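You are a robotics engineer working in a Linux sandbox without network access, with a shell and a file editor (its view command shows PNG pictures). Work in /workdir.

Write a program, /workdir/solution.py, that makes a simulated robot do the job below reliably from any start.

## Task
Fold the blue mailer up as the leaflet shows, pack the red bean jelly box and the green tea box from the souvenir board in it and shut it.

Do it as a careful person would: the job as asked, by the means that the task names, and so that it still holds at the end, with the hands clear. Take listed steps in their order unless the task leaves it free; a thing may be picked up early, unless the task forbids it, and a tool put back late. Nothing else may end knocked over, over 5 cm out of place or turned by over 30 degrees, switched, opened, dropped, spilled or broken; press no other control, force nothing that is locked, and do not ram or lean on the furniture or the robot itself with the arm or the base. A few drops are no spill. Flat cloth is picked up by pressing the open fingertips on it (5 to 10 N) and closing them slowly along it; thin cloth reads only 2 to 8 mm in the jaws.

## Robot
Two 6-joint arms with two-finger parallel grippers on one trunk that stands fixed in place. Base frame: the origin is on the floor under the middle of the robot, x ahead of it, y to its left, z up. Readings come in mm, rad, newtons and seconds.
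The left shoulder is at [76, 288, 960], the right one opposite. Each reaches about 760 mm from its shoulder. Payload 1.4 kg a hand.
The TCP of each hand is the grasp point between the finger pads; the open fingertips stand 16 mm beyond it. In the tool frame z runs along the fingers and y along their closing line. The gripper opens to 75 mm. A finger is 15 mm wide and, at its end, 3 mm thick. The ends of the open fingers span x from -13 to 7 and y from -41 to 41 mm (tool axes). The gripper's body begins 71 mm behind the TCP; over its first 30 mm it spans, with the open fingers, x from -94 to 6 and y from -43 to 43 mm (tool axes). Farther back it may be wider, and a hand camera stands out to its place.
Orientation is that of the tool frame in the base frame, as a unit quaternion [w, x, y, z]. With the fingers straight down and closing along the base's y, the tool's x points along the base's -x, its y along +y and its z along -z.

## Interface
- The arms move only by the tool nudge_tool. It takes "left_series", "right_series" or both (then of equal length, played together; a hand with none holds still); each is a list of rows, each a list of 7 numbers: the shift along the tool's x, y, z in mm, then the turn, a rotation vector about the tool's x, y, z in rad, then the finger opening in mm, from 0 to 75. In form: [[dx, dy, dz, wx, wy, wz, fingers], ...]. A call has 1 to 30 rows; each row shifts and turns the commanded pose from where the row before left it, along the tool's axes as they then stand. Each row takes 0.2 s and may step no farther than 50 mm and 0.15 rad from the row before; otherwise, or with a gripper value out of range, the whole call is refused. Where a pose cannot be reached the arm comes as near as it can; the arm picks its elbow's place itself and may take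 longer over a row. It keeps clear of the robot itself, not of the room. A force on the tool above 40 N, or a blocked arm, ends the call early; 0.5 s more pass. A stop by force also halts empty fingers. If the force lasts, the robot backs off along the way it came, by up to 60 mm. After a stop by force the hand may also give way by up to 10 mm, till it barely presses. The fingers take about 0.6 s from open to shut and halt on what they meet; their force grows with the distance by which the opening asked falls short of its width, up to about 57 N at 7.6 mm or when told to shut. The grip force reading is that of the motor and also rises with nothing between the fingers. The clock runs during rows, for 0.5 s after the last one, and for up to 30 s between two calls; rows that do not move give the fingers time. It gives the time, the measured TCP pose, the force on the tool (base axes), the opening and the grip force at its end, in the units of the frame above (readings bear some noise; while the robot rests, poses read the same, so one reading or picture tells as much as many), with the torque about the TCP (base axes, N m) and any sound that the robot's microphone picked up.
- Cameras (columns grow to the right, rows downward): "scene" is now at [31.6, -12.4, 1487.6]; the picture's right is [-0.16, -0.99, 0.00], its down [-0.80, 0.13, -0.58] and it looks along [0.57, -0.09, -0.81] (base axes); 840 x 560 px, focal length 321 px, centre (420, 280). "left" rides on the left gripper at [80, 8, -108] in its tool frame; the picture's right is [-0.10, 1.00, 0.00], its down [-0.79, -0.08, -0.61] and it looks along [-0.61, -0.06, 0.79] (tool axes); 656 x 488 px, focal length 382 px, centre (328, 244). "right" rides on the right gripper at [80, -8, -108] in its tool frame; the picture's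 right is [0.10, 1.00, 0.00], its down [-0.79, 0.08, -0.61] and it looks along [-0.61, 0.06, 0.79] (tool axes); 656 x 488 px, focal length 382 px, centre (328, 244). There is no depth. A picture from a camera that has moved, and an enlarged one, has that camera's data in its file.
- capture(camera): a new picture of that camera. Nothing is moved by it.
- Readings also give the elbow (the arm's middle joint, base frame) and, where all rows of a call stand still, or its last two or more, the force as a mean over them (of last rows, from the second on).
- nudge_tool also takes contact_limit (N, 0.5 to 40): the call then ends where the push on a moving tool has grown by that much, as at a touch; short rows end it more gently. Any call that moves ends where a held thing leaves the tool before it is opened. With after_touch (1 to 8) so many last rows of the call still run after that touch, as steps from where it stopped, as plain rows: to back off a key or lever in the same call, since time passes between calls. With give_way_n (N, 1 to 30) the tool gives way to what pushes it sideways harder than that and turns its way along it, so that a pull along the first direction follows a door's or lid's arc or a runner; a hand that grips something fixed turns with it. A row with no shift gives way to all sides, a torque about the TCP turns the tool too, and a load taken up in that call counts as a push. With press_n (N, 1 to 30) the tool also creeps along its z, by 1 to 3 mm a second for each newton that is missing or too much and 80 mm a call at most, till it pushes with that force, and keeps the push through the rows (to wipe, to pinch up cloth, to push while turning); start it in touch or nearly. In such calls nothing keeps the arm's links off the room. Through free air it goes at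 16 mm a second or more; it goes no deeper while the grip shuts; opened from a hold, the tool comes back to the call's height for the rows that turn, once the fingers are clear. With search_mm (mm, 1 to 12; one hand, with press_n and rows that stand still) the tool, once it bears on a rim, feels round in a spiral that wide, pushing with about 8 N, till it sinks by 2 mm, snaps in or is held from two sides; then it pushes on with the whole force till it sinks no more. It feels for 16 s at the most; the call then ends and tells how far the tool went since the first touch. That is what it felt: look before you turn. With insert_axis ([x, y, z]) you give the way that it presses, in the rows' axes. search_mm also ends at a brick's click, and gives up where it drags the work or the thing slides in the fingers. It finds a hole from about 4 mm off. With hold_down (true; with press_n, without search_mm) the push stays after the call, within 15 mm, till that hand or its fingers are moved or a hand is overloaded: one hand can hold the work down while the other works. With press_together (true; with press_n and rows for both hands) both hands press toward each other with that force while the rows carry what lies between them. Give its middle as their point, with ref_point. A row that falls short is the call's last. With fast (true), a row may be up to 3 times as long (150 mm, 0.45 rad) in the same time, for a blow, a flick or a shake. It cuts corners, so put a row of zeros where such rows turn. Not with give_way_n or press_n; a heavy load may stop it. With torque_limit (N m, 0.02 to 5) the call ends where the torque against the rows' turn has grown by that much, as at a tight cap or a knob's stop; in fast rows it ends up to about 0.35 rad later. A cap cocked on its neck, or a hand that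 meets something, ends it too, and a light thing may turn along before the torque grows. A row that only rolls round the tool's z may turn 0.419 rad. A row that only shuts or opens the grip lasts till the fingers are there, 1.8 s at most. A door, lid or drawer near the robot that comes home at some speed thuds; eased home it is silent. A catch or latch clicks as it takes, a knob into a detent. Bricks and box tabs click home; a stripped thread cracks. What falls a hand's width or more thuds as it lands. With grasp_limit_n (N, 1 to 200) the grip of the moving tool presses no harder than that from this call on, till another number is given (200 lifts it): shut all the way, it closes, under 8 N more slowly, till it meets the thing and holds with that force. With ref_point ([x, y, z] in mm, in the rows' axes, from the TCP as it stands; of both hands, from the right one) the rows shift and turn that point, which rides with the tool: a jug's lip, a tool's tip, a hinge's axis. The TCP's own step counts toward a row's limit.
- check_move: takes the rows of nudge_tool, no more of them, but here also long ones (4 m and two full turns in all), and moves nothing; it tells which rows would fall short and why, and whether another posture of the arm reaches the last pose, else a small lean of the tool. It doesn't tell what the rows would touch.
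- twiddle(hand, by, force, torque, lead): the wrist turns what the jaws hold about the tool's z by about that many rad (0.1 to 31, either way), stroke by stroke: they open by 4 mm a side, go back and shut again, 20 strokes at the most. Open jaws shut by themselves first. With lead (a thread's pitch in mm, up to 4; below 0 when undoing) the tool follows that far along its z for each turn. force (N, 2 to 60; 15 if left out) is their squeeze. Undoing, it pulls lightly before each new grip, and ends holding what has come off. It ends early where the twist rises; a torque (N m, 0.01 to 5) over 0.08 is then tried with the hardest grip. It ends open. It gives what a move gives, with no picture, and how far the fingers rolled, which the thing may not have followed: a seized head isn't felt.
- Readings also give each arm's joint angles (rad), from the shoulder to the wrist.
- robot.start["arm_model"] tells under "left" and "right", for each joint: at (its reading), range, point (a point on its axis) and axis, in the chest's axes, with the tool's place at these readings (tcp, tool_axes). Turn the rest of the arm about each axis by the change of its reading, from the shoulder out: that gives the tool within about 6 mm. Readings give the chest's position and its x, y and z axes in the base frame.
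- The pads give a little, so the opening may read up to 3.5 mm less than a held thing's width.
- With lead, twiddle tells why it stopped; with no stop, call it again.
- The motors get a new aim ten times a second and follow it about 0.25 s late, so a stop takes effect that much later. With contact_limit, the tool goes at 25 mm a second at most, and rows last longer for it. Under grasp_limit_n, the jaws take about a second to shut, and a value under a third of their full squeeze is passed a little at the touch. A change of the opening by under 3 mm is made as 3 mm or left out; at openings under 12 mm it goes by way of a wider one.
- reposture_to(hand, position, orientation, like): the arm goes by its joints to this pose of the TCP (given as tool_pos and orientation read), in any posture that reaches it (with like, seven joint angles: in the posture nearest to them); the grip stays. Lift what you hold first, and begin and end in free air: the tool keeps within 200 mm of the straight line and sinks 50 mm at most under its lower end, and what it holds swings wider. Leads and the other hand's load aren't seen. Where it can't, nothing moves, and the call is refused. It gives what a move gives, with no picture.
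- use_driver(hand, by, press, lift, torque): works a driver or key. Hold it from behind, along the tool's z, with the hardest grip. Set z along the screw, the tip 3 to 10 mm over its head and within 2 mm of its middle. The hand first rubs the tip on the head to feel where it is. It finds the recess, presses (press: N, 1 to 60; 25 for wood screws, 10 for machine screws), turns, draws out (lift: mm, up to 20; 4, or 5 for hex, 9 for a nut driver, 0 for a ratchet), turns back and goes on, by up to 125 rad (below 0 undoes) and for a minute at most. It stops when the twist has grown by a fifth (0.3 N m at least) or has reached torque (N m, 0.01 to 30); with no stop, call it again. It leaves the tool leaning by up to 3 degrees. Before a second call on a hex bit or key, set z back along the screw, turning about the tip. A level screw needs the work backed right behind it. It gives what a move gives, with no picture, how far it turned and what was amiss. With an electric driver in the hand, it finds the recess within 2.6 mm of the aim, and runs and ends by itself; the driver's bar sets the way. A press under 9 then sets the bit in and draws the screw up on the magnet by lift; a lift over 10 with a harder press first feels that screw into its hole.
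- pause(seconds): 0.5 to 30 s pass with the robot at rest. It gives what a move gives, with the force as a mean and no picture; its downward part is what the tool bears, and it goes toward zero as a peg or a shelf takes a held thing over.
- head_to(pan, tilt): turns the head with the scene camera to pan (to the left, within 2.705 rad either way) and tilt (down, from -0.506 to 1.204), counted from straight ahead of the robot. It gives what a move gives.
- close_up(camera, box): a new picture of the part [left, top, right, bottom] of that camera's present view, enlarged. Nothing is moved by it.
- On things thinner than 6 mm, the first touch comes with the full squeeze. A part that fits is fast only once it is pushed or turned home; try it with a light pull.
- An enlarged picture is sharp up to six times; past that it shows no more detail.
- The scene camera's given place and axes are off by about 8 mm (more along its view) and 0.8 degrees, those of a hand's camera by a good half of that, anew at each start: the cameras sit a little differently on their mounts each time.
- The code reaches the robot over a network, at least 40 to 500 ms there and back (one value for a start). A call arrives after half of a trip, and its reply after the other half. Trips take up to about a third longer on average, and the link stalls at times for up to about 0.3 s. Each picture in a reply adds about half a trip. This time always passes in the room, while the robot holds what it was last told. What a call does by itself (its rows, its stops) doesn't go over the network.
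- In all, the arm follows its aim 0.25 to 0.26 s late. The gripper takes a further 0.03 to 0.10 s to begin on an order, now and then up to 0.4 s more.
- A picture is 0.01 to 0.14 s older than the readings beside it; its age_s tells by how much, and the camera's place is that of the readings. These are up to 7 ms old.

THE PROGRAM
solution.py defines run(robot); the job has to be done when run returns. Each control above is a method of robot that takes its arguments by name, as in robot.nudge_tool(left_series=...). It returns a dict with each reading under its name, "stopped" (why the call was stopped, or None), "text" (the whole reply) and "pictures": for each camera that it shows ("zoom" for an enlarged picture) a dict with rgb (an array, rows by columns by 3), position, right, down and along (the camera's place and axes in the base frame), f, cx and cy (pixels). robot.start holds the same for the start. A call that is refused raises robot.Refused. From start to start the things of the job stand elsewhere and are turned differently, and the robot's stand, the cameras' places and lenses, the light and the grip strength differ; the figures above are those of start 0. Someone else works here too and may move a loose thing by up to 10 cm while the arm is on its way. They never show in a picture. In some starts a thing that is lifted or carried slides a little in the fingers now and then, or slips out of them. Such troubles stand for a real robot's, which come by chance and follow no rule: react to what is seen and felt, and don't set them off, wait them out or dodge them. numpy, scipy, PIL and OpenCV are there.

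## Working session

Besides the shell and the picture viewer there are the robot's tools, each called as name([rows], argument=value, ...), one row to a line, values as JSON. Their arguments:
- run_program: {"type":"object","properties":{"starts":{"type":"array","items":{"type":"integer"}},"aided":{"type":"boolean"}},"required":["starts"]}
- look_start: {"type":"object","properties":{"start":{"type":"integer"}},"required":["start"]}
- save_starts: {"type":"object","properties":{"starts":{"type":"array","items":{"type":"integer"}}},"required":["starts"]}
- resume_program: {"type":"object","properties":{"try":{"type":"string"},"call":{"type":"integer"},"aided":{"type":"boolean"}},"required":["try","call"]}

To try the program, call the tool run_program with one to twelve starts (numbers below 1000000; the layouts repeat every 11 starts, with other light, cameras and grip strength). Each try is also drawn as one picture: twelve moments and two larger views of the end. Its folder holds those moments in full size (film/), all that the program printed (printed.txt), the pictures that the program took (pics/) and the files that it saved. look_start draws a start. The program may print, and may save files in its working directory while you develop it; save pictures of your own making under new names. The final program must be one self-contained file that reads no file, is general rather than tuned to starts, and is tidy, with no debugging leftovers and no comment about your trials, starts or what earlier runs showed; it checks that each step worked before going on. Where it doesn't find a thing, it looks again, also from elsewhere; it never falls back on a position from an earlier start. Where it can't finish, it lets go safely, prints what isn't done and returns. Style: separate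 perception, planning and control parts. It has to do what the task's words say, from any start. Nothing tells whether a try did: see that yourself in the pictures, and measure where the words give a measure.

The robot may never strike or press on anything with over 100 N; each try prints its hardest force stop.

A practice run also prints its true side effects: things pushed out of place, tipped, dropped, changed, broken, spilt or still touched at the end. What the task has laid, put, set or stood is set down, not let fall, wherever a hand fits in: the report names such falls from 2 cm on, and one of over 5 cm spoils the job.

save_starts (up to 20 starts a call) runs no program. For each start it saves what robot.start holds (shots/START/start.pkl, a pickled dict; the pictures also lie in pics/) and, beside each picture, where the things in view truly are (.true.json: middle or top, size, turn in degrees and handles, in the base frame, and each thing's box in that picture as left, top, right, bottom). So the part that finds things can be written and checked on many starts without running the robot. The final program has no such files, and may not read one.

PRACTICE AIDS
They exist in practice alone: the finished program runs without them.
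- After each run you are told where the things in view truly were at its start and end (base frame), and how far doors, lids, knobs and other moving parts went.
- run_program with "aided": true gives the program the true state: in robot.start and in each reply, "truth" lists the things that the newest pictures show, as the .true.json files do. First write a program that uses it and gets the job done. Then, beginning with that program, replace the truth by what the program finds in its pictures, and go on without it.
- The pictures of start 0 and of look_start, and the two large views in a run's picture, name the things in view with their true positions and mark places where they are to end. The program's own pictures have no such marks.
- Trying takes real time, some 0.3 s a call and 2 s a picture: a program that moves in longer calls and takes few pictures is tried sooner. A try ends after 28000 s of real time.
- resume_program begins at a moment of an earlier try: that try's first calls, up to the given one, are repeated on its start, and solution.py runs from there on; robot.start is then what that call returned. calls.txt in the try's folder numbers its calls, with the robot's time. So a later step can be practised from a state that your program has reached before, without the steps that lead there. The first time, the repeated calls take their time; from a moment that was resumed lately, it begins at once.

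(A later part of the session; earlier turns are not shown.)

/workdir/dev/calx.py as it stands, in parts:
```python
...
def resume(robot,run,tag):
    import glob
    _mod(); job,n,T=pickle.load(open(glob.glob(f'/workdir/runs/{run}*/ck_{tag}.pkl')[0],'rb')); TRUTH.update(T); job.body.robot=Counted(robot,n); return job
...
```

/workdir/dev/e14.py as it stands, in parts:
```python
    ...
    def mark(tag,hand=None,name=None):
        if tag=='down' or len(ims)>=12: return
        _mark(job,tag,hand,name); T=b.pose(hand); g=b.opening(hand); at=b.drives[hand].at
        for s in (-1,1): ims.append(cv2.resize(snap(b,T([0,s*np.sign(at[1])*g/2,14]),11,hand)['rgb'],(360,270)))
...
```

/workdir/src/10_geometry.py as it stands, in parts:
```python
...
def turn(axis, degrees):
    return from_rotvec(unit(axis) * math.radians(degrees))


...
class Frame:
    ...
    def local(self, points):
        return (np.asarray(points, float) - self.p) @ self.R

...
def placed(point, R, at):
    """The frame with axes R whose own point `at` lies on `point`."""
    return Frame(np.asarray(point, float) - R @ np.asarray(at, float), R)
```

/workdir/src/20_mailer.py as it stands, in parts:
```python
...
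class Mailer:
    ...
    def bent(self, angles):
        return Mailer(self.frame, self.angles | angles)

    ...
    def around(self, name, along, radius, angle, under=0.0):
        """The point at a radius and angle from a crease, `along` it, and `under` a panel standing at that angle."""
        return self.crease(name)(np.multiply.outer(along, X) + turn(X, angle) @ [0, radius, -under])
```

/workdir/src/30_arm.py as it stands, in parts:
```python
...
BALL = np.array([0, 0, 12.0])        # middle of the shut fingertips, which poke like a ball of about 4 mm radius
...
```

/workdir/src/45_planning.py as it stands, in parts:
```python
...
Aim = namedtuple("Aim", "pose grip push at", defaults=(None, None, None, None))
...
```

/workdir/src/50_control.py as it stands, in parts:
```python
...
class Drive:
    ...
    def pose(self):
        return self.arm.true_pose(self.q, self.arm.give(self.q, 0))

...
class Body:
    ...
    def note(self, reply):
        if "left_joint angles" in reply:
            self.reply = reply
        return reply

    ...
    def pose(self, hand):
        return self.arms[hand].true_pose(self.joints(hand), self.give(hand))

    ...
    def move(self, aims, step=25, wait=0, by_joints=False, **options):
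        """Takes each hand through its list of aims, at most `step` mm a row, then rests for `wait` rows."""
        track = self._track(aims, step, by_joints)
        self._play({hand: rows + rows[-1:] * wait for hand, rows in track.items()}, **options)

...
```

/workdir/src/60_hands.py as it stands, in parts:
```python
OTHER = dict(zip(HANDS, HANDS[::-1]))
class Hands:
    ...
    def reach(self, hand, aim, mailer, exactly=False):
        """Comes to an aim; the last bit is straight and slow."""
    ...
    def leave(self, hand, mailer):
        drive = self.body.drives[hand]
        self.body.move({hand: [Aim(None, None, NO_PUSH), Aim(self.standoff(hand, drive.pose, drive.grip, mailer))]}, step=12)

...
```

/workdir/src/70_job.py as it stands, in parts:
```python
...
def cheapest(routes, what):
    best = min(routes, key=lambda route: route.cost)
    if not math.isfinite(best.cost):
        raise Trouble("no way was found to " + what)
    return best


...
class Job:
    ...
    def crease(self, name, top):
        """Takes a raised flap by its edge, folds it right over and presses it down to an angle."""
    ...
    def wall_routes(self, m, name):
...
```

```bash
cd /workdir; cat src/50_control.py src/60_hands.py src/65_eyes.py src/40_vision.py
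```

```text
# ---------------------------------------------------------------------------
# Control
# ---------------------------------------------------------------------------
class Drive:
    """Turns aims of one hand into rows, leading each soft joint by its friction and by the wanted push."""

    def __init__(self, arm, reply):
        self.arm = arm
        self.grip = float(np.clip(reply[arm.hand + "_grip_width"], 0, 75))
        self.anchor(reply)

    def anchor(self, reply):
        self.q = self.arm.joints(reply)
        self.command = self.q.copy()
        self.heading = np.zeros(6)
        self.trim = np.zeros(6)
        self.push, self.at = NO_PUSH, TIP

    @property
    def pose(self):
        return self.arm.true_pose(self.q, self.arm.give(self.q, 0))

    def lead(self, q, grip, push, at):
        """The joint command under which the arm comes to q and exerts the push."""
        arm = self.arm
        self.heading = np.clip(self.heading + (q - self.q) / 0.002, -1, 1)
        self.q, self.grip, self.push, self.at = q, grip, push, at
        return q + (arm.FRICTION + arm.BACKLASH) * self.heading + self.trim + arm.push_torques(q, push, at) / arm.STIFFNESS

    def rows_needed(self, command):
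        step = self.arm.read_pose(self.command).inverse() @ self.arm.read_pose(command)
        return max(1, math.ceil(np.linalg.norm(step.p) / 46), math.ceil(np.linalg.norm(to_rotvec(step.R)) / 0.14))

    def rows_to(self, command, count):
        poses = [self.arm.read_pose(q) for q in np.linspace(self.command, command, count + 1)]
        self.command = command
        steps = [a.inverse() @ b for a, b in zip(poses, poses[1:])]
        return [[*step.p, *to_rotvec(step.R), self.grip] for step in steps]


class Body:
    """Moves the arms to true poses and keeps the latest readings."""

    def __init__(self, robot):
        self.robot = robot
        self.reply = robot.start
        self.arms = {hand: Arm(hand) for hand in HANDS}
        self.drives = {hand: Drive(self.arms[hand], robot.start) for hand in HANDS}

    def note(self, reply):
        if "left_joint angles" in reply:
            self.reply = reply
        return reply

    def joints(self, hand):
        return self.arms[hand].joints(self.reply)

    def give(self, hand):
        q = self.joints(hand)
        return self.arms[hand].give(q, np.tanh((self.drives[hand].command - q) / 0.003))

    def pose(self, hand):
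        return self.arms[hand].true_pose(self.joints(hand), self.give(hand))

    def opening(self, hand):
        return self.reply[hand + "_grip_width"]

    def _solve(self, hand, pose):
        q, margin = self.arms[hand].solve(pose)
        if margin < 0.01:
            raise Trouble("a pose is out of the %s arm's reach" % hand)
        return q

    def _track(self, aims, step, by_joints):
        """Per hand, the joint angles, opening and push of each row; the hands pass their aims together."""
        state = {hand: Aim(d.pose, d.grip, d.push, d.at) for hand, d in self.drives.items() if hand in aims}
        track = {hand: [] for hand in aims}
        for k in range(max(map(len, aims.values()))):
            legs = {}
            for hand, old in state.items():
                new = aims[hand][min(k, len(aims[hand]) - 1)]
                state[hand] = Aim(*(a if b is None else b for a, b in zip(old, new)))
                legs[hand] = (old, state[hand])
            ends = {hand: [self.arms[hand].solve(a.pose)[0], self._solve(hand, b.pose)] for hand, (a, b) in legs.items()}
            count = 1
            for hand, (a, b) in legs.items():
                length = max(np.linalg.norm(b.pose.p - a.pose.p), 300 * np.linalg.norm(to_rotvec(a.pose.R.T @ b.pose.R)))
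                if by_joints:
                    way = [self.arms[hand].read_pose(q) for q in np.linspace(*ends[hand], 9)]
                    length = 8 * max(max(np.linalg.norm(u.p - v.p), 300 * np.linalg.norm(to_rotvec(u.R.T @ v.R)))
                                     for u, v in zip(way, way[1:]))
                count = max(count, math.ceil(length / step), math.ceil(np.linalg.norm(np.subtract(b.push, a.push)) / 4))
            for share in np.arange(1, count + 1) / count:
                for hand, (a, b) in legs.items():
                    q0, q1 = ends[hand]
                    q = q0 + (q1 - q0) * share if by_joints else self._solve(hand, a.pose.towards(b.pose, share))
                    track[hand].append((q, b.grip, a.push + np.subtract(b.push, a.push) * share, b.at))
        return track

    def _play(self, track, **options):
        """Sends the track in calls. A call that ends because the card left the jaws goes on from there."""
        done, total = 0, max(map(len, track.values()))
        while done < total:
            rows, origins = {hand: [] for hand in track}, []
            while done < total and len(origins) < 26:
                commands = {hand: self.drives[hand].lead(*track[hand][done]) for hand in track}
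                count = max(self.drives[hand].rows_needed(command) for hand, command in commands.items())
                for hand, command in commands.items():
                    rows[hand] += self.drives[hand].rows_to(command, count)
                origins += [done] * count
                done += 1
            reply = self.note(self.robot.nudge_tool(**{hand + "_series": rows[hand] for hand in rows}, **options))
            why = reply["stopped"] or "".join(str(reply[key]) for key in reply if "out of reach" in key)
            if why:
                for hand, drive in self.drives.items():
                    if hand not in track and drive.push.any():
                        track[hand] = [(drive.q, drive.grip, drive.push, drive.at)] * total
                    drive.anchor(reply)
                row = re.search(r"row (\d+)", why)
                if "left the tool" not in why or not row:
                    raise Trouble("a move ended early: " + why)
                done = origins[min(int(row[1]), len(origins)) - 1]

    def move(self, aims, step=25, wait=0, by_joints=False, **options):
        """Takes each hand through its list of aims, at most `step` mm a row, then rests for `wait` rows."""
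        track = self._track(aims, step, by_joints)
        self._play({hand: rows + rows[-1:] * wait for hand, rows in track.items()}, **options)

    def miss(self, hand):
        """How far the fingertips are from their aim."""
        return self.pose(hand)(TIP) - self.drives[hand].pose(TIP)

    def settle(self, hand, within=1.5, rounds=3):
        """In free air or against a light load, takes out what the joints still lack."""
        drive = self.drives[hand]
        for _ in range(rounds):
            if np.linalg.norm(self.miss(hand)) < within:
                break
            lack = drive.q + drive.arm.give(drive.q, 0) - self.joints(hand) - self.give(hand)
            drive.heading = np.clip(drive.heading + lack / 0.004, -1, 1)
            drive.trim = np.clip(drive.trim + lack, -0.04, 0.04)
            self._play({hand: [(drive.q, drive.grip, drive.push, drive.at)]})

    def follow(self, hand, aims, step=10, within=3):
        """Goes from aim to aim against a light load, and makes sure of each."""
        for aim in aims:
            self.move({hand: [aim]}, step=step)
            self.settle(hand, within)


OTHER = dict(zip(HANDS, HANDS[::-1]))


class Hands:
    """Takes the hands to and from their work round what is in the way."""

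    def __init__(self, body, room):
        self.body, self.room = body, room

    def solid(self, hand):
        """The other arm as it stands."""
        drive = self.body.drives[OTHER[hand]]
        return arm_solid(drive.arm, [Aim(drive.pose, drive.grip, drive.push, drive.at)])

    def travel(self, hand, pose, grip, mailer):
        drive = self.body.drives[hand]
        drive.trim = np.zeros(6)
        way = self.room.way(drive.arm, drive.pose, pose, min(grip, drive.grip), mailer.points(), self.solid(hand))
        first = drive.arm.true_pose((drive.q + drive.arm.solve(way[0])[0]) / 2, drive.arm.give(drive.q, 0))
        self.body.move({hand: [Aim(first, None, NO_PUSH)] + [Aim(pose, grip) for pose in way]}, step=35, by_joints=True)

    def standoff(self, hand, pose, grip, mailer):
        return self.room.standoff(self.body.arms[hand], pose, grip, mailer.points(), self.solid(hand))

    def reach(self, hand, aim, mailer, exactly=False):
        """Comes to an aim; the last bit is straight and slow."""
        off = self.standoff(hand, aim.pose, aim.grip, mailer)
        self.travel(hand, off, aim.grip, mailer)
        if exactly:
            self.body.move({hand: [Aim(aim.pose.towards(off, 0.25))]}, step=12)
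            self.body.settle(hand)
        self.body.move({hand: [aim._replace(push=NO_PUSH), aim]}, step=4 if exactly else 10)

    def leave(self, hand, mailer):
        drive = self.body.drives[hand]
        self.body.move({hand: [Aim(None, None, NO_PUSH), Aim(self.standoff(hand, drive.pose, drive.grip, mailer))]}, step=12)

    def park(self, hand, mailer):
        arm = self.body.arms[hand]
        pose = arm.true_pose(np.array([0.7 * arm.side, 0.1, 1.7, 1.2, 0, 0]))
        if np.linalg.norm(self.body.drives[hand].pose.p - pose.p) > 10:
            self.travel(hand, pose, self.body.drives[hand].grip, mailer)
class Eyes:
    """Takes pictures, each with its camera where it truly stands and the robot's own parts masked."""

    def __init__(self, body):
        self.body = body

    def hand_picture(self, hand):
        body = self.body
        picture = Picture(body.note(body.robot.capture(camera=hand))["pictures"][hand])
        w, x, y, z = body.reply[hand + "_orientation"]
        read = Frame(body.reply[hand + "_tool_pos"], Rotation.from_quat([x, y, z, w]).as_matrix())
        picture.mount = read.inverse() @ picture.camera
        picture.camera = body.arms[hand].true_camera(body.joints(hand), body.give(hand), picture.mount)
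        picture.hide([body.pose(hand)(hull) for hull in hand_hulls(body.opening(hand))[:9]], 10)
        return picture


def survey_poses(arm, room, mailer, solid, count=10):
    """Postures, as unlike as can be, in which a hand's camera sees the flat blank."""
    rng = np.random.default_rng(1)
    R = ANY_AXES[rng.integers(len(ANY_AXES), size=40000)]
    p = mailer.frame(rng.uniform([-220, -150, 70], [220, 170, 180], (len(R), 3)))
    eye, gaze = p + R @ [80, 0, -108], R @ [-0.35, 0, 0.93]
    seen = mailer.frame.local(eye + gaze * (room.table - eye[:, 2:]) / np.minimum(gaze[:, 2:], -0.01))
    good = (gaze[:, 2] < -0.5) & (np.abs(seen[:, 0]) < 120) & (np.abs(seen[:, 1] - 20) < 90)
    q, cost = room.strain(arm, p[good], R[good], 75, mailer.points(), solid, 45)
    q = q[(cost < 1.5) & (q[:, 2] < 2.45)]
    if len(q) < count:
        raise Trouble("the %s hand cannot look at the mailer" % arm.hand)
    chosen = [q[np.argmin(np.linalg.norm(q[:, 4:], axis=1))]]
    while len(chosen) < count:
        chosen.append(q[np.argmax(np.linalg.norm((q[:, None] - chosen) * [2, 2, 2, 1, 1, 0.6], axis=2).min(1))])
    tour = [chosen.pop(0)]
    while chosen:
        tour.append(chosen.pop(int(np.argmin(np.abs(np.array(chosen) - tour[-1]).max(1)))))
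    return [arm.true_pose(q) for q in tour]


def survey(eyes, hands, mailer, spread):
    """Calibrates both arms on the flat blank; returns the blank as the arms find it."""
    body, guess, sightings = eyes.body, mailer.frame, []
    for hand in sorted(HANDS, key=lambda hand: np.linalg.norm(body.arms[hand].foot - guess.p)):
        for pose in survey_poses(body.arms[hand], hands.room, mailer, hands.solid(hand)):
            if body.arms[hand].solve(pose)[1] < 0.07:
                continue
            hands.travel(hand, pose, 75, mailer)
            picture = eyes.hand_picture(hand)
            camera, information, share = register_blank(picture, mailer.frame.inverse() @ picture.camera,
                                                        (50, 40, 30, 20, 12, 8, 5, 3, 3), np.array([8.0, 15]))
            if share > 0.5:
                sightings.append(Sighting(hand, body.joints(hand), body.give(hand), picture.mount, camera, information))
                mailer = Mailer(calibrate(body.arms, sightings, guess, spread))
        if sum(sighting.hand == hand for sighting in sightings) < 4:
            raise Trouble("the %s hand's camera did not find the mailer" % hand)
        hands.park(hand, mailer)
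    return mailer


# ---------------------------------------------------------------------------
# Perception
# ---------------------------------------------------------------------------
class Picture:
    def __init__(self, shot):
        self.rgb = cv2.GaussianBlur(shot["rgb"].astype(np.float32), (0, 0), 0.8)
        axes = Rotation.from_matrix(np.column_stack([shot["right"], shot["down"], shot["along"]])).as_matrix()
        self.camera = Frame(shot["position"], axes)
        self.f = shot["f"]
        self.centre = np.array([shot["cx"], shot["cy"]]) - 0.5
        self.hidden = np.zeros(self.rgb.shape[:2], np.uint8)

    def project(self, points, camera=None):
        d = (camera or self.camera).local(points)
        return self.centre + self.f * d[..., :2] / np.maximum(d[..., 2:], 1)

    def shows(self, uv):
        h, w = self.hidden.shape
        within = (uv[..., 0] > 1) & (uv[..., 0] < w - 2) & (uv[..., 1] > 1) & (uv[..., 1] < h - 2)
        return within & (sample(self.hidden, uv) == 0)

    def hide(self, hulls, grow):
        mask = np.zeros_like(self.hidden)
        for hull in hulls:
            if self.camera.local(hull)[:, 2].max() > 1:
                cv2.fillConvexPoly(mask, cv2.convexHull(self.project(hull).round().astype(np.int32)), 255)
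        self.hidden |= cv2.dilate(mask, np.ones((2 * grow + 1, 2 * grow + 1), np.uint8))


def sample(image, uv):
    flat = uv.reshape(len(uv), -1, 2).astype(np.float32)
    values = cv2.remap(image, flat, None, cv2.INTER_LINEAR, borderMode=cv2.BORDER_REPLICATE)
    return values.reshape(uv.shape[:-1] + image.shape[2:])


def blueness(rgb):
    return (rgb[..., 2] - rgb[..., 0]) / (rgb[..., 2] + rgb[..., 0] + 20)


def find_edges(picture, uv, normals, reach, level):
    """How far along each normal (pixels) the blue card ends, and where such an end was found."""
    s = np.arange(-reach - 4, reach + 2.01, 0.5)
    lines = uv[:, None] + normals[:, None] * s[None, :, None]
    rgb, seen = sample(picture.rgb, lines), picture.shows(lines)
    blue, total = rgb[..., 2] - rgb[..., 0], rgb[..., 2] + rgb[..., 0] + 20
    step = blue[:, 6:-6] - blue[:, 10:-2]
    drop = step / total[:, :-12]
    good = (blue[:, :-12] / total[:, :-12] > level - 0.12) & seen[:, :-12] & seen[:, 12:] & seen[:, 8:-4] & (drop > 0.04)
    good[:, 1:-1] &= (step[:, 1:-1] >= step[:, :-2]) & (step[:, 1:-1] >= step[:, 2:])
    good[:, [0, -1]] = False
    s = s[8:-4]
    best = np.clip(np.argmax(good * np.minimum(drop, 0.12) * (1 - 0.6 * np.abs(s) / reach), 1), 1, len(s) - 2)
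    rows = np.arange(len(best))
    a, b, c = step[rows, best - 1], step[rows, best], step[rows, best + 1]
    return s[best] + 0.25 * np.clip((a - c) / np.minimum(a - 2 * b + c, -1e-6), -2, 2), good[rows, best]


def nudged(camera, x):
    """The camera shifted by x[:3] and turned by x[3:] / 300 about a point as far ahead as its fingertips."""
    return camera.turned(from_rotvec(x[3:] / 300), camera([0, 0, 130])).shifted(x[:3])


def nudge_between(a, b):
    return np.r_[b([0, 0, 130]) - a([0, 0, 130]), 300 * to_rotvec(b.R @ a.R.T)]


def register_blank(picture, camera, reaches, spread):
    """Fits the camera's frame (given in the mailer's) to the flat blank's outline.

    Returns that frame, the information matrix of the fit and the share of the visible outline that was found.
    """
    edges = EDGES[EDGES[:, 5] == 0]
    points = np.c_[edges[:, 1:3], np.full(len(edges), CARD)]
    outward = np.c_[edges[:, 3:5], np.zeros(len(edges))]
    grid = picture.project([(x, y, CARD) for x in range(-80, 81, 10) for y in range(-110, 220, 10)], camera)
    grid = grid[picture.shows(grid)]
    if len(grid) < 20:
        return camera, np.zeros((6, 6)), 0
    level = np.median(blueness(sample(picture.rgb, grid)))
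    prior = np.diag(1 / np.repeat(spread, 3) ** 2)
    x = np.zeros(6)
    for reach in reaches:
        now = nudged(camera, x)
        uv = picture.project(points, now)
        along = picture.project(points + np.cross(Z, outward), now) - uv
        normals = along[:, ::-1] * [-1, 1] / (np.linalg.norm(along, axis=1, keepdims=True) + 1e-9)
        normals *= np.sign(((picture.project(points + outward, now) - uv) * normals).sum(1, keepdims=True))
        offset, found = find_edges(picture, uv, normals, reach, level)
        visible = picture.shows(uv) & (now.local(points)[:, 2] > 30)
        found &= now.local(points)[:, 2] > 30
        target = (uv + normals * offset[:, None])[found]

        def misfit(x):
            return ((picture.project(points[found], nudged(camera, x)) - target) * normals[found]).sum(1)

        for _ in range(3):
            r = misfit(x)
            J = np.array([(misfit(x + 0.1 * d) - r) / 0.1 for d in np.eye(6)]).T
            weight = (1 + (4 * r / reach) ** 2) ** -1.5 / (3 * (reach / 4) ** 2)
            information = J.T @ (J * weight[:, None])
            x -= np.linalg.solve(information + prior, J.T @ (weight * r) + prior @ x)
    return nudged(camera, x), information, (np.abs(r) < 1.5).sum() / max(visible.sum(), 40)


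Sighting = namedtuple("Sighting", "hand q give mount camera information")


def gauss_newton(misfit, x, rounds):
    for _ in range(rounds):
        r = misfit(x)
        J = np.array([(misfit(x + 0.01 * d) - r) / 0.01 for d in np.eye(len(x))]).T
        x = x - np.linalg.solve(J.T @ J, J.T @ r)
    return x


def calibrate(arms, sightings, guess, spread):
    """Finds both arms' errors and the blank's frame from hand pictures of the blank; returns that frame."""
    count = len(Arm.ERROR_SPREAD)
    weights = [np.linalg.cholesky(np.linalg.inv(np.linalg.inv(s.information + 1e-4 * np.eye(6)) + 0.3 * np.eye(6))).T
               for s in sightings]

    def apply(u):
        for k, arm in enumerate(arms.values()):
            arm.set_errors(u[4 + k * count:4 + (k + 1) * count] * Arm.ERROR_SPREAD)
        return Frame(guess.p + u[:3] * spread[:3], turn(Z, u[3] * spread[3]) @ guess.R)

    def misfit(u):
        into_blank = apply(u).inverse()
        parts = [w @ nudge_between(s.camera, into_blank @ arms[s.hand].true_camera(s.q, s.give, s.mount))
                 for s, w in zip(sightings, weights)]
        return np.concatenate([r / (1 + r @ r / 40) ** 0.25 for r in parts] + [u])

    start = np.concatenate([np.zeros(4)] + [arm.errors / Arm.ERROR_SPREAD for arm in arms.values()])
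    return apply(gauss_newton(misfit, start, 3))
```

```bash
cd /workdir; for f in dev/mk.sh dev/dbg.py dev/calx.py dev/ops.py dev/tail.py dev/e16.py dev/e17.py dev/e18.py dev/off.py dev/mock.py dev/lg.py dev/last.sh dev/mont.py dev/top.py; do echo "#### $f"; cat $f; done
```

```text
#### dev/mk.sh
#!/bin/bash
cd /workdir; cat src/[1-9]*.py dev/dbg.py dev/calx.py dev/ops.py "$@" dev/tail.py > solution.py; python -m py_compile solution.py
#### dev/dbg.py
# ---- dev helpers
import pickle, sys, os
np.set_printoptions(precision=1, suppress=True, linewidth=200)
TRUTH={}; FRESH=[]; LOG=[]
_note=Body.note
def _n(self,r):
    if r.get('truth'):
        FRESH[:]=[t['name'].replace('blue mailer ','') for t in r['truth']]
        for n,t in zip(FRESH,r['truth']): TRUTH[n]=t
    if 'left_joint angles' in r:
        LOG.append(({h:(d.q.copy(),d.command.copy(),np.array(d.push)) for h,d in self.drives.items()},{k:v for k,v in r.items() if k not in('pictures','text')}))
        pickle.dump(LOG,open('log.pkl','wb'))
    return _note(self,r)
Body.note=_n
SHORT={'front wall':'front','back wall':'back','lid':'lid','tuck flap':'tuck'}
for w,s in (('left','L'),('right','R')):
    SHORT.update({w+' front ear':'fear'+s,w+' back ear':'bear'+s,w+' outer wall':'outer'+s,w+' wall top':'top'+s,w+' inner wall':'inner'+s,w+' lid wing':'wing'+s})
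def true_M():
    t=TRUTH['blue mailer']; return Frame(np.array(t['centre'])-[0,0,1.5],turn(Z,t['yaw']))
def angles(tag=''):
    t=TRUTH['blue mailer']
    print(tag,' '.join(f"{SHORT[n]}={TRUTH[n]['now']:.0f}" for n in sorted(FRESH) if n in SHORT and abs(TRUTH[n]['now'])>0.5),'| M',t['centre'],t['yaw'],t.get('tilt'))
def show(b,tag,M,*hs,at=(0,0,16)):
    for h in hs:
        P=b.pose(h); D=b.drives[h].pose
        print(f"{tag} {h[0]} tip={M.local(P(at))} err={M.local(P(at))-M.local(D(at))} r={np.degrees(to_rotvec(P.R@D.R.T))@M.R} F={np.array(b.reply[h+'_force'])@M.R} g={b.opening(h)}")
def cap(b,cam): return b.note(b.robot.capture(camera=cam))['pictures'][cam]
def snap(b,P,half=150,cam='scene'):
    if cam!='scene' or not hasattr(b,'sc'): b.sc=cap(b,cam)
    c=b.sc; D=np.asarray(P)-np.array(c['position']); z=D@np.array(c['along']); u=c['cx']+c['f']*(D@np.array(c['right']))/z; v=c['cy']+c['f']*(D@np.array(c['down']))/z
    h=c['f']*half/z; H,Wd=c['rgb'].shape[:2]
    return b.note(b.robot.close_up(camera=cam,box=[int(x) for x in (max(0,u-h*Wd/H),max(0,v-h),min(Wd,u+h*Wd/H),min(H,v+h))]))['pictures']['zoom']
#### dev/calx.py
def which_start(): return int(os.getcwd().rsplit('start',1)[1].split('_')[0])
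import types
class Counted:
    def __init__(s,robot,n=0): s._r=robot; s.n=n; s.start=robot.start; s.Refused=robot.Refused
    def __getattr__(s,k):
        f=getattr(s._r,k)
        def g(**kw):
            s.n+=1; r=f(**kw); snd=[f"{a}:{v}" for a,v in r.items() if 'sound' in a or 'heard' in a]
            if snd: print('  SOUND',s.n,snd)
            return r
        return g
def _mod():
    m=types.ModuleType(__name__); m.__dict__.update(globals()); sys.modules['<run_path>']=m
def truth_mailer():
    M=true_M(); t=TRUTH['blue mailer']
    A=[(SHORT[n],TRUTH[n]) for n in FRESH if n in SHORT and PANELS[SHORT[n]].parent=='floor']
    if len(A)>1:
        a=np.array([PANELS[n].hinge for n,_ in A]+[(0,0)]); w=np.array([p['pivot'][:2] for _,p in A]+[t['centre'][:2]])
        za=(a-a.mean(0))@[1,1j]; zw=(w-w.mean(0))@[1,1j]; R=turn(Z,np.degrees(np.angle((zw*za.conj()).sum())))
        M=Frame([*(w.mean(0)-R[:2,:2]@a.mean(0)),M.p[2]],R)
    return Mailer(M,{SHORT[n]:TRUTH[n]['now'] for n in TRUTH if n in SHORT})
LAST={}
def state(tag,extra='',full=False):
    t=TRUTH['blue mailer']; now={SHORT[n]:TRUTH[n]['now'] for n in FRESH if n in SHORT}
    now.update(x=t['centre'][0],y=t['centre'][1],yaw=t['yaw'],tilt=t.get('tilt',0))
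    ch={k:v for k,v in now.items() if abs(v-(0 if full else LAST.get(k,0)))>1.4}; LAST.update(ch)
    print(tag,extra,' '.join(f"{k}={v:.0f}" for k,v in sorted(ch.items())))
def _mark(self,tag,hand=None,name=None,pic=False):
    b=self.body; seen=set()
    for c in ([hand] if hand else [])+['scene']:
        if c=='scene' and any(SHORT.get(n)==name for n in seen) and not pic: break
        snap(b,self.mailer.frame([0,0,60]),190) if c=='scene' and pic else cap(b,c); seen|=set(FRESH)
    FRESH[:]=seen
    state(tag,f"[{self.mailer.frame.local(b.pose(hand)(TIP))} g{b.opening(hand):.0f}/{b.reply[hand+'_grasp_force']:.0f}]" if hand else '')
Job.mark=_mark
def _look(self):
    self.clear(); cap(self.body,'scene'); z=self.mailer.frame.p[2]; m=truth_mailer(); m.frame.p[2]=z; self.mailer=m.moved(m.frame); state('LOOK',full=True)
Job.look=_look
def checkpoint(job,tag):
    _mod(); r=job.body.robot; job.body.robot=None; job.body.reply={k:v for k,v in job.body.reply.items() if k!='pictures'}
    pickle.dump((job,r.n,TRUTH),open(f'ck_{tag}.pkl','wb')); job.body.robot=r; print('CK',tag,r.n)
def resume(robot,run,tag):
    import glob
    _mod(); job,n,T=pickle.load(open(glob.glob(f'/workdir/runs/{run}*/ck_{tag}.pkl')[0],'rb')); TRUTH.update(T); job.body.robot=Counted(robot,n); return job
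def at(job,x,y,yaw): return Frame([x,y,job.room.table],turn(Z,yaw))
def begin(robot):
    b=Body(Counted(robot)); b.note(robot.start); M=true_M(); job=Job(b,Mailer(M)); f=f'/workdir/dev/cal_{which_start()}.pkl'
    job.room.things=truth_things()
    if os.path.exists(f):
        for h,e in pickle.load(open(f,'rb')).items(): b.arms[h].set_errors(e)
    b.note(b.robot.head_to(pan=math.atan2(M.p[1],M.p[0]),tilt=1.05))
    b.move({h:[Aim(b.drives[h].pose.shifted(Z*10))] for h in HANDS}); job.look()
    if not os.path.exists(f):
        survey(Eyes(b),job.hands,job.mailer,np.array([.5,.5,.5,.3])); pickle.dump({h:a.errors for h,a in b.arms.items()},open(os.path.basename(f),'wb')); checkpoint(job,'cal')
    return job
def truth_things(): return np.vstack([balls(np.array(TRUTH[n]['centre'])+np.outer([-25,0,25],turn(Z,TRUTH[n]['yaw'])@X),20) for n in ('red bean jelly box','green tea box') if n in TRUTH]+[NOTHING])
#### dev/ops.py
def up(job,n):
    for _ in range(3):
        if job.mailer.angles[n]<14: job.prise(n); job.look()
def go(job,*p):
    for _ in range(3):
        done=job.shift(at(job,*p)); job.look()
        if done: break
def do(job,f,*a): getattr(job,f)(*a); job.look()
def quiet(job,f,*a):
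    Job.mark=lambda *a,**k:None
    f(job,*a); Job.mark=_mark
#### dev/tail.py

_run=run
def run(robot):
    import traceback
    try: _run(robot)
    except Exception as e:
        print('EXC',repr(e)[:300],[(f.name,f.lineno) for f in traceback.extract_tb(e.__traceback__)][1:])
#### dev/e16.py
def prise_log(self,name,press,inward,limit,top=40):
    m=self.mailer; b=self.body
    _,hand,aims=cheapest(self.prise_routes(m,name,top),name)
    axis,out,_=m.crease(name).R.T; first=aims[0]; outer=first.at*[1,-1,1]; sg=np.sign(first.at[1])
    def rep(tag,pic=False):
        cap(b,hand); C=truth_mailer().crease(name); C.p[2]=self.room.table; g=b.opening(hand); T=b.pose(hand)
        print(tag,'in',C.local(T([first.at[0],sg*g/2,16]))[1:],'out',C.local(T([first.at[0],-sg*g/2,16]))[1:],g,b.reply[hand+'_grasp_force'],'F',np.array(b.reply[hand+'_force'])@C.R,[TRUTH[n]['now'] for n in FRESH if SHORT.get(n)==name])
        if pic: b.note(b.robot.close_up(camera=hand,box=[190,150,470,250]))
    tipped=first.pose.turned(turn(axis,-3),first.pose(outer))
    self.hands.reach(hand,Aim(tipped.shifted(out*2),first.grip,-Z*2,outer),m,exactly=True); rep('down')
    P=first.pose.shifted(-out*2); push=-Z*press-out*inward
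    b.move({hand:[Aim(tipped.shifted(-out*3),None,-Z*2-out*2),Aim(P,None,-Z*2,first.at),Aim(None,None,-Z*press)]},step=3,wait=1); rep('press')
    b.move({hand:[Aim(None,LENGTH[name]+2,push)]},wait=1,grasp_limit_n=limit); rep('g1')
    b.move({hand:[Aim(None,0)]},wait=2); rep('g2',1)
    for t in (4,8,12,16,20,24,32,42):
        b.move({hand:[Aim(P.turned(turn(axis,t),P(first.at)))]},step=8); rep(t,t%8==0)
        if b.opening(hand)<50: break
    last=b.drives[hand].pose
    b.move({hand:[Aim(last,75,NO_PUSH),Aim(last.shifted(Z*5-last.R[:,2]*10))]},step=8,grasp_limit_n=200); self.hands.leave(hand,m); self.look()
def run(robot):
    job=resume(robot,'033','cal'); job.look()
    prise_log(job,'front',28,5,12)
    if job.mailer.angles['front']<12: prise_log(job,'front',28,5,12)
#### dev/e17.py
def up(job,n):
    for _ in range(3):
        if job.mailer.angles[n]<14: job.prise(n); job.look()
def go(job,*p):
    for _ in range(3):
        done=job.shift(at(job,*p)); job.look()
        if done: break
def do(job,f,*a): getattr(job,f)(*a); job.look()
def run(robot):
    job=begin(robot)
    up(job,'front'); go(job,385,310,-97)
    for n in ('innerL','wingL','wingR','innerR'): up(job,n)
    checkpoint(job,'p')
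    for n in ('wingL','wingR'): do(job,'crease',n,178)
    checkpoint(job,'w')
    go(job,410,250,0); up(job,'tuck'); do(job,'crease','tuck',178); checkpoint(job,'a')
    do(job,'lift_lid'); checkpoint(job,'b'); do(job,'fold_wall','back'); checkpoint(job,'f'); do(job,'fold_wall','front'); checkpoint(job,'g')
    go(job,410,250,-78); checkpoint(job,'c')
    for n in ('bearL','fearL','bearR','fearR'): do(job,'fold_ear',n)
    checkpoint(job,'d'); do(job,'roll_side',1)
#### dev/e18.py
def run(robot):
    job=resume(robot,'042','bearL')
    for n in ('bearR','fearL','fearR'): do(job,'fold_ear',n)
    checkpoint(job,'d'); do(job,'roll_side',-1); checkpoint(job,'e')
#### dev/off.py
import glob,time,pickle
for f in sorted(glob.glob('/workdir/src/[1-9]*.py')): exec(compile(open(f).read(),f,'exec'))
np.set_printoptions(precision=1, suppress=True, linewidth=200)
ARMS={h:Arm(h) for h in HANDS}
def desc(r,m):
    if not np.isfinite(r.cost): return f"{r.hand[0]} inf@{len(r.aims)}"
    def one(a):
        z=-a.pose.R[:,2]@m.frame.R; x=a.pose.R[:,0]@m.frame.R
        return f"{math.degrees(math.acos(min(1,z[2]))):.0f}@{math.degrees(math.atan2(z[1],z[0])):.0f}/{math.degrees(math.atan2(x[1],x[0])):.0f}"
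    o=[one(a) for a in r.aims]
    return f"{r.hand[0]} {r.cost:.1f} "+' '.join(x if i==0 or x!=o[i-1] else '.' for i,x in enumerate(o))
import types
def mk(x,y,yaw,z=742,**a): return Mailer(Frame([x,y,z],turn(Z,yaw)),a)
JOB=Job(types.SimpleNamespace(arms=ARMS),mk(400,200,-90))
LAY=[(442,122,-74),(415,178,-67),(422,282,-55),(460,40,-128),(455,-51,-117),(441,222,-67),(471,228,52),(492,359,-77),(451,256,-89),(380,290,-90),(426,267,-61)]
def best(rs):
    r=min(rs,key=lambda r:r.cost); return f"{r.hand[0]}{r.cost:<3.0f}" if np.isfinite(r.cost) else ' .  '
def scan(label,f,XY,yaws=range(-180,180,15),**a):
    for x,y in XY: print(f'{label:7s}{x},{y:<4d}',''.join(best(f(mk(x,y,yaw,**a))) for yaw in yaws),flush=True)
def head(yaws=range(-180,180,15)): print(' '*15,''.join(f'{y:<4d}' for y in yaws))
def why(f,hand):
    calls=[]; o=Room.held_route
    def spy(s,arm,stops,cost,solid=NOTHING):
        if arm.hand==hand: calls.append((stops,solid,WAYS[-1]))
        return o(s,arm,stops,cost,solid)
    Room.held_route=spy; f(); Room.held_route=o; arm=ARMS[hand]; far=np.array([[5000.,0,0]]); low=Room(-1000); bare=Room(JOB.room.table)
    for stops,solid,w in calls:
        T=[]
        for s in stops:
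            p=s.point-(s.axes@s.at[...,None])[...,0]; q,mg,_=arm.postures(p,s.axes)
            a=np.minimum(low.strain(arm,p,s.axes,s.grip,far,NOTHING)[1],99); b=np.minimum(bare.strain(arm,p,s.axes,s.grip,far,NOTHING)[1],99); c=np.minimum(low.strain(arm,p,s.axes,s.grip,s.card,NOTHING)[1],99)
            T.append([np.where(mg>.06,0,np.argmin(np.minimum(q-arm.LOW,arm.HIGH-q),1)+1),a+100*np.maximum(0,-mg),b-a,c-a])
        T=np.array(T); k=np.argmin(T[:,1:].sum((0,1)))
        print(f'  along {w.along[k]} lean {w.lean[k]} flip {w.flip[k]}:',' '.join(f'{i}:'+(f'J{t[0]:.0f}' if t[0] else ''.join(f'{n}{v:.0f}' for n,v in zip('atc',t[1:]) if v>.9)) for i,t in enumerate(T[:,:,k]) if t.sum()>.9))
WAYS=[]; _si=Straddles.__init__
def _s(s,*a): _si(s,*a); WAYS[:]=[s]
Straddles.__init__=_s
W=dict(wingL=96,wingR=96,tuck=95); E=dict(fearL=96,fearR=96,bearL=96,bearR=96)
#### dev/mock.py
# kinematic dry run: python dev/mock.py dev/eN.py start...
import sys,os,time,glob,json,pickle,traceback
ARGS=sys.argv[1:]
for f in sorted(glob.glob('/workdir/src/[1-9]*.py'))+['/workdir/dev/dbg.py','/workdir/dev/calx.py','/workdir/dev/ops.py',os.path.abspath(ARGS[0])]: exec(compile(open(f).read(),f,'exec'))
os.chdir('/workdir/tmp'); Body.note=_note
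class Mock:
    class Refused(Exception): pass
    def __init__(s,n):
        s.start={k:v for k,v in pickle.load(open(f'/workdir/shots/{n}/start.pkl','rb')).items() if k!='pictures'}; s.r=dict(s.start); s.arms={h:Arm(h) for h in HANDS}; s.t=0; s.n=0
        for t in json.load(open(f'/workdir/shots/{n}/pics/000_scene.true.json'))['things']: TRUTH[t['name'].replace('blue mailer ','')]=t
    def nudge_tool(s,**k):
        s.n+=1; s.t+=0.7+0.2*max(len(k.get(h+'_series',[])) for h in HANDS); s.r=dict(s.r,stopped=None)
        for h,a in s.arms.items():
            P=a.read_pose(a.joints(s.r))
            for r in k.get(h+'_series',[]):
                assert np.linalg.norm(r[:3])<=50 and np.linalg.norm(r[3:6])<=.15 and 0<=r[6]<=75,r
                P=P@Frame(r[:3],from_rotvec(r[3:6])); q,m,_=a.postures(P.p[None],P.R[None]); q=q[0]; z=a.side
                if m[0]<-0.02: print('  MOCK command beyond limit',h,s.n,m,q)
                s.r[h+'_joint angles']=[-z*q[0],q[1],0,q[2],q[3],z*q[4]+math.pi/2,-z*q[5]]; s.r[h+'_grip_width']=max(r[6],2)
        return s.r
    def head_to(s,**k): return s.r
def begin(robot):
    job=Job(Body(robot),Mailer(true_M())); job.room.things=truth_things(); job.clear(); return job
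_resume=resume
def resume(robot,run,tag):
    job=_resume(robot,run,tag); job.body.robot=robot; robot.r=dict(job.body.reply)
    for d in job.body.drives.values(): d.anchor(robot.r)
    return job
_mark=Job.mark=lambda s,*a,**k:None; Job.look=lambda s:s.clear(); checkpoint=lambda *a:None; snap=cap=lambda *a,**k:None
_ch=cheapest
def cheapest(routes,what):
    r=_ch(routes,what); print(f'[{what}: {r.hand[0]}{r.cost:.0f}]',end=' '); return r
for n in ARGS[1:]:
    r=Mock(int(n)); t=time.time(); print('start',n,end=' ')
    try: run(r); print('ok',end=' ')
    except Exception as e: print('EXC',repr(e)[:200],[(f.name,f.lineno) for f in traceback.extract_tb(e.__traceback__)][1:])
    print(f'{r.n} calls {r.t:.0f}s cpu {time.time()-t:.0f}')
#### dev/lg.py
exec(open('/workdir/dev/off.py').read())
import sys,os
R=sorted(glob.glob('/workdir/runs/*'))[-1] if sys.argv[1]=='-' else glob.glob(f'/workdir/runs/{sys.argv[1]}*')[0]
n=R.rsplit('start',1)[1].split('_')[0]; f=[f for f in (f'{R}/cal_{n}.pkl',f'/workdir/dev/cal_{n}.pkl') if os.path.exists(f)][0]
for h,e in pickle.load(open(f,'rb')).items(): ARMS[h].set_errors(e)
h={'l':'left','r':'right'}[sys.argv[2]]; M=mk(*map(float,sys.argv[3].split(','))).frame; a=ARMS[h]
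L=pickle.load(open(R+'/log.pkl','rb'))
for k,(D,r) in list(enumerate(L))[eval('np.s_['+sys.argv[4]+']')]:
    q,c,push=D[h]; j=a.joints(r); P=lambda q,hd=0: M.local(a.true_pose(q,a.give(q,hd))(TIP))
    print(k,'aim',P(q),'cmd',P(c),'is',P(j,np.tanh((c-j)/.003)),'F',np.array(r[h+'_force'])@M.R,'dq',np.degrees(c-j),r[h+'_grip_width'])
#### dev/last.sh
#!/bin/bash
# montage of the last run's pictures: last.sh cols width pattern
cd /workdir; R=$(ls -d runs/* | sort -V | tail -1); python3 dev/mont.py ${1:-2} ${2:-700} $(ls $R/pics/*.png | grep -v 000_ | grep -E "${3:-zoom}" | tail -${4:-12})
#### dev/mont.py
import sys, numpy as np, glob
from PIL import Image, ImageDraw
def mont(files,out,cols=2,w=840):
    ims=[]
    for f in files:
        im=Image.open(f).convert('RGB'); im.thumbnail((w,int(w*0.7))) if im.width>w or im.height>w*0.7 else None
        t=Image.new('RGB',(w,int(w*0.68))); t.paste(im,(0,0)); ImageDraw.Draw(t).text((3,3),f.split('/')[-1],fill=(255,255,0)); ims.append(np.array(t))
    while len(ims)%cols: ims.append(ims[0]*0)
    Image.fromarray(np.vstack([np.hstack(ims[i:i+cols]) for i in range(0,len(ims),cols)])).save(out)
if __name__=='__main__':
    mont(sys.argv[3:],'/workdir/tmp/m.png',int(sys.argv[1]),int(sys.argv[2]))
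#### dev/top.py
import sys; sys.path.insert(0,'/workdir/dev')
from util import *
ims=[]
for s in range(11):
    S=pickle.load(open(f'/workdir/shots/{s}/start.pkl','rb')); c=S['pictures']['scene']; c={k:(np.array(v) if isinstance(v,(list,tuple)) else v) for k,v in c.items()}
    k=0.3; im=rect(c,np.array([0,0,742.]),np.array([0,-1.,0]),np.array([1.,0,0]),(-750,650),(100,1000),k).copy()
    P=lambda x,y:(int((750-y)*k),int((1000-x)*k))
    for y,col in ((300,(255,255,255)),(-300,(255,0,0))):
        for r in (480,620): cv2.circle(im,P(60,y),int(r*k),col,1)
    cv2.line(im,P(100,0),P(1000,0),(0,255,0),1); cv2.putText(im,str(s),(5,25),0,1,(255,255,0),2); ims.append(im)
ims.append(ims[0]*0)
Image.fromarray(np.vstack([np.hstack(ims[i:i+3]) for i in range(0,12,3)])).save('/workdir/tmp/a.png')
```

```bash
cd /workdir; cat runs/043*/printed.txt | tail -30; ls runs/043*/ runs/043*/film; ls runs/043*/pics | tail -40
```

```text
90 [[98.7 49.2 32.5] g38/0] back=72 bearL=94 bearR=90 innerL=17 innerR=19 wingR=95 x=400 y=171 yaw=-88
in [[88.6 55.1 38. ] g35/0] back=67 bearR=100 outerL=2 tilt=2
shut [[88.1 58.9 39.6] g2/56] back=87 bearR=172 wingL=95 x=403 y=173
LOOK  back=72 bearL=94 front=71 innerL=17 tuck=94 wingL=95 wingR=95 x=403 y=173 yaw=-87
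90 [[-97.1 -46.9  26.7] g38/0] bearR=95 fearL=87 innerL=15 outerL=-0 tilt=0
in [[-70.8 -51.5  24.4] g35/0] fearL=132 front=75 outerL=-2
shut [[-69.7 -55.7  21.8] g5/34] fearL=172 front=89 outerL=0
LOOK  back=72 bearL=94 fearL=96 front=72 innerL=15 tuck=94 wingL=95 x=402 y=173 yaw=-87
90 [[ 97.1 -51.4  29. ] g38/0] fearR=106 front=82
in [[ 71.  -51.   35.9] g35/0] fearR=135 front=79
shut [[ 70.6 -56.2  34.6] g6/27] fearR=172 front=88
LOOK  back=71 bearL=94 fearL=96 front=72 innerL=15 tuck=94 wingL=95 wingR=95 x=403 y=172 yaw=-87
CK d 359
1 [[-222.4  -17.     3.3] g0/43] back=68 fearR=94 front=92
2 [[-212.   -20.8   33.4] g0/43] innerL=25 outerL=7 topL=4
3 [[-193.6  -21.3   71.4] g0/43] innerL=30 outerL=20 topL=7
4 [[-167.   -20.7  100.8] g0/43] innerL=31 outerL=38
5 [[-130.2  -19.6  120.7] g0/43] outerL=56
6 [[-87.2 -18.9 126.4] g0/43] outerL=76
7 [[-69.  -19.6 100.3] g40/0] innerL=46 outerL=90 topL=14
8 [[-75.2 -18.9  77.1] g66/0] innerL=80 outerL=84 topL=16
9 [[-65.6  -7.6  58.6] g58/0] back=73 bearL=131 fearL=108 front=91 innerL=93 outerL=91 topL=14 x=412
10 [[-71.1   3.9  57.6] g43/14] fearL=149 innerL=98 topL=8 x=420 y=169 yaw=-90
11 [[-78.3  21.9  62.7] g25/7] bearL=128 fearL=116 topL=10 x=423
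CK sq-1 406
12 [[-116.2   41.3   64.7] g0/43] back=69 bearL=94 fearL=96 innerL=65 outerL=66 topL=7
13 [[-132.4   39.8   65.4] g29/0] topL=9
14 [[-111.5  -49.1   66. ] g30/0] back=67 innerL=55 outerL=76 topL=5 x=416 y=171 yaw=-87
LOOK  back=67 bearL=94 fearL=96 front=70 innerL=55 outerL=52 topL=5 tuck=94 wingL=94 x=415 y=170 yaw=-86
CK e 419
runs/043_start10/:
calls.txt
ck_d.pkl
ck_e.pkl
ck_sq-1.pkl
film
film.png
log.pkl
pics
printed.txt
solution.py

runs/043_start10/film:
00_406s.png
01_451s.png
02_476s.png
03_530s.png
04_591s.png
05_654s.png
06_689s.png
07_744s.png
08_794s.png
09_850s.png
10_874s.png
11_896s.png
403_right.json
403_right.png
405_right.json
405_right.png
412_scene.json
412_scene.png
428_left.json
428_left.png
432_left.json
432_left.png
434_left.json
434_left.png
436_left.json
436_left.png
438_left.json
438_left.png
441_left.json
441_left.png
443_left.json
443_left.png
446_left.json
446_left.png
451_left.json
451_left.png
456_left.json
456_left.png
458_left.json
458_left.png
461_left.json
461_left.png
462_scene.json
462_scene.png
463_zoom.json
463_zoom.png
465_left.json
465_left.png
467_left.json
467_left.png
473_scene.json
473_scene.png
```

```bash
cd /workdir; R=runs/043_start10/pics; python dev/mont.py 2 656 $R/443_left.png $R/446_left.png $R/451_left.png $R/456_left.png; ls start0/pics; ls tmp | head -50
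```

```text
000_left.json
000_left.png
000_right.json
000_right.png
000_scene.json
000_scene.png
a.png
a.py
b.png
c.png
m.png
o.txt
r.py
t.py
t2.py
t3.py
```

View /workdir/tmp/m.png

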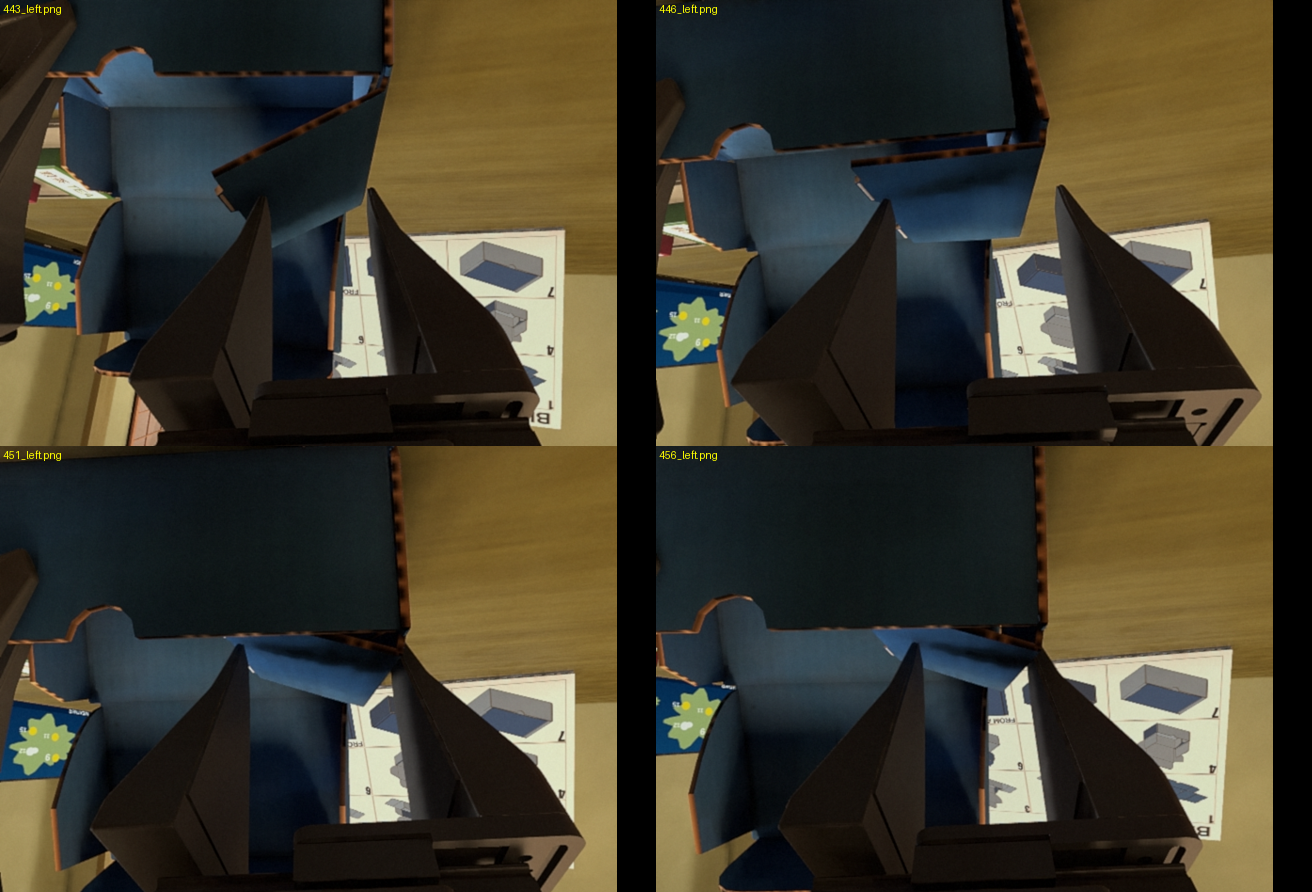

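View /workdir/runs/043_start10/film.png

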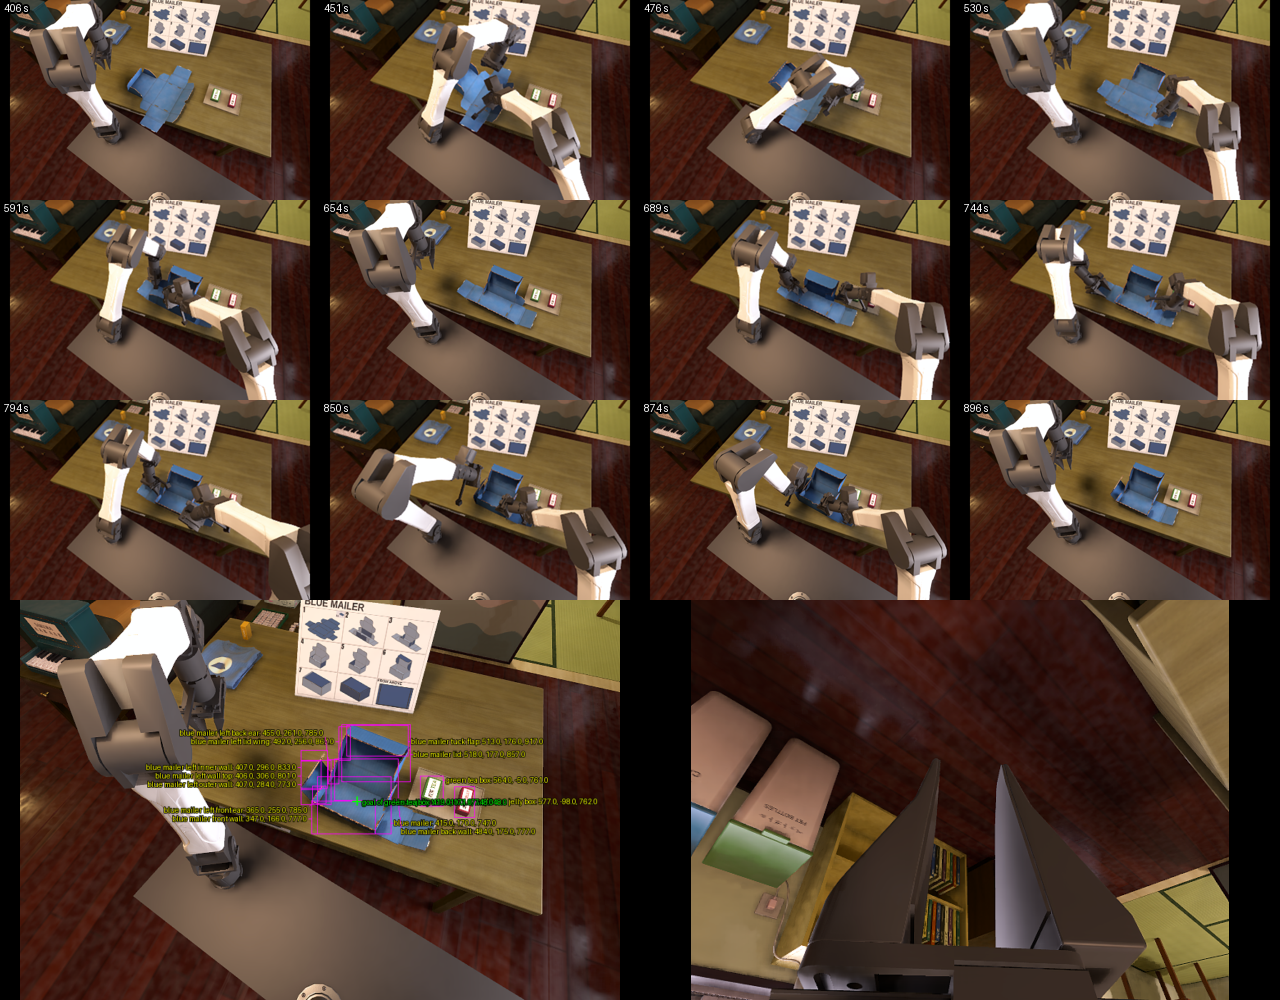

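```bash
cd /workdir; cat > dev/e19.py <<'EOF'
def run(robot):
    job=resume(robot,'036','p'); job.look(); name='front'
    m, body = job.mailer, job.body
    _, hand, aims, (hold,) = cheapest(job.wall_routes(m, name), "fold")
    job.hands.reach(OTHER[hand], hold, m)
    job.hands.reach(hand, aims[0], m)
    body.move({hand: aims[1:7]}, step=15); job.mark('7N',hand,name)
    a=aims[6]
    for ang,f in ((145,12),(148,18),(152,24),(156,30)):
        P=placed(m.around(name,m.crease(name).local(a.pose(BALL))[0],55,ang,5),a.pose.R,BALL)
        body.move({hand:[Aim(P,0,m.crease(name).R@turn(X,ang+10)@Z*f,BALL)]},step=5,wait=2); job.mark(f,hand,name); print(body.reply[hand+'_force'])
    body.note(body.robot.pause(seconds=20)); job.mark('held',hand,name,pic=True)
    body.move({hand: aims[6:]}, step=15)
    job.mailer = m.bent({name: 78})
    job.hands.leave(hand, job.mailer); job.hands.leave(OTHER[hand], job.mailer); job.look()
    body.note(body.robot.pause(seconds=30)); job.look()
EOF
dev/mk.sh dev/e19.py
```

```text
(no output)
```

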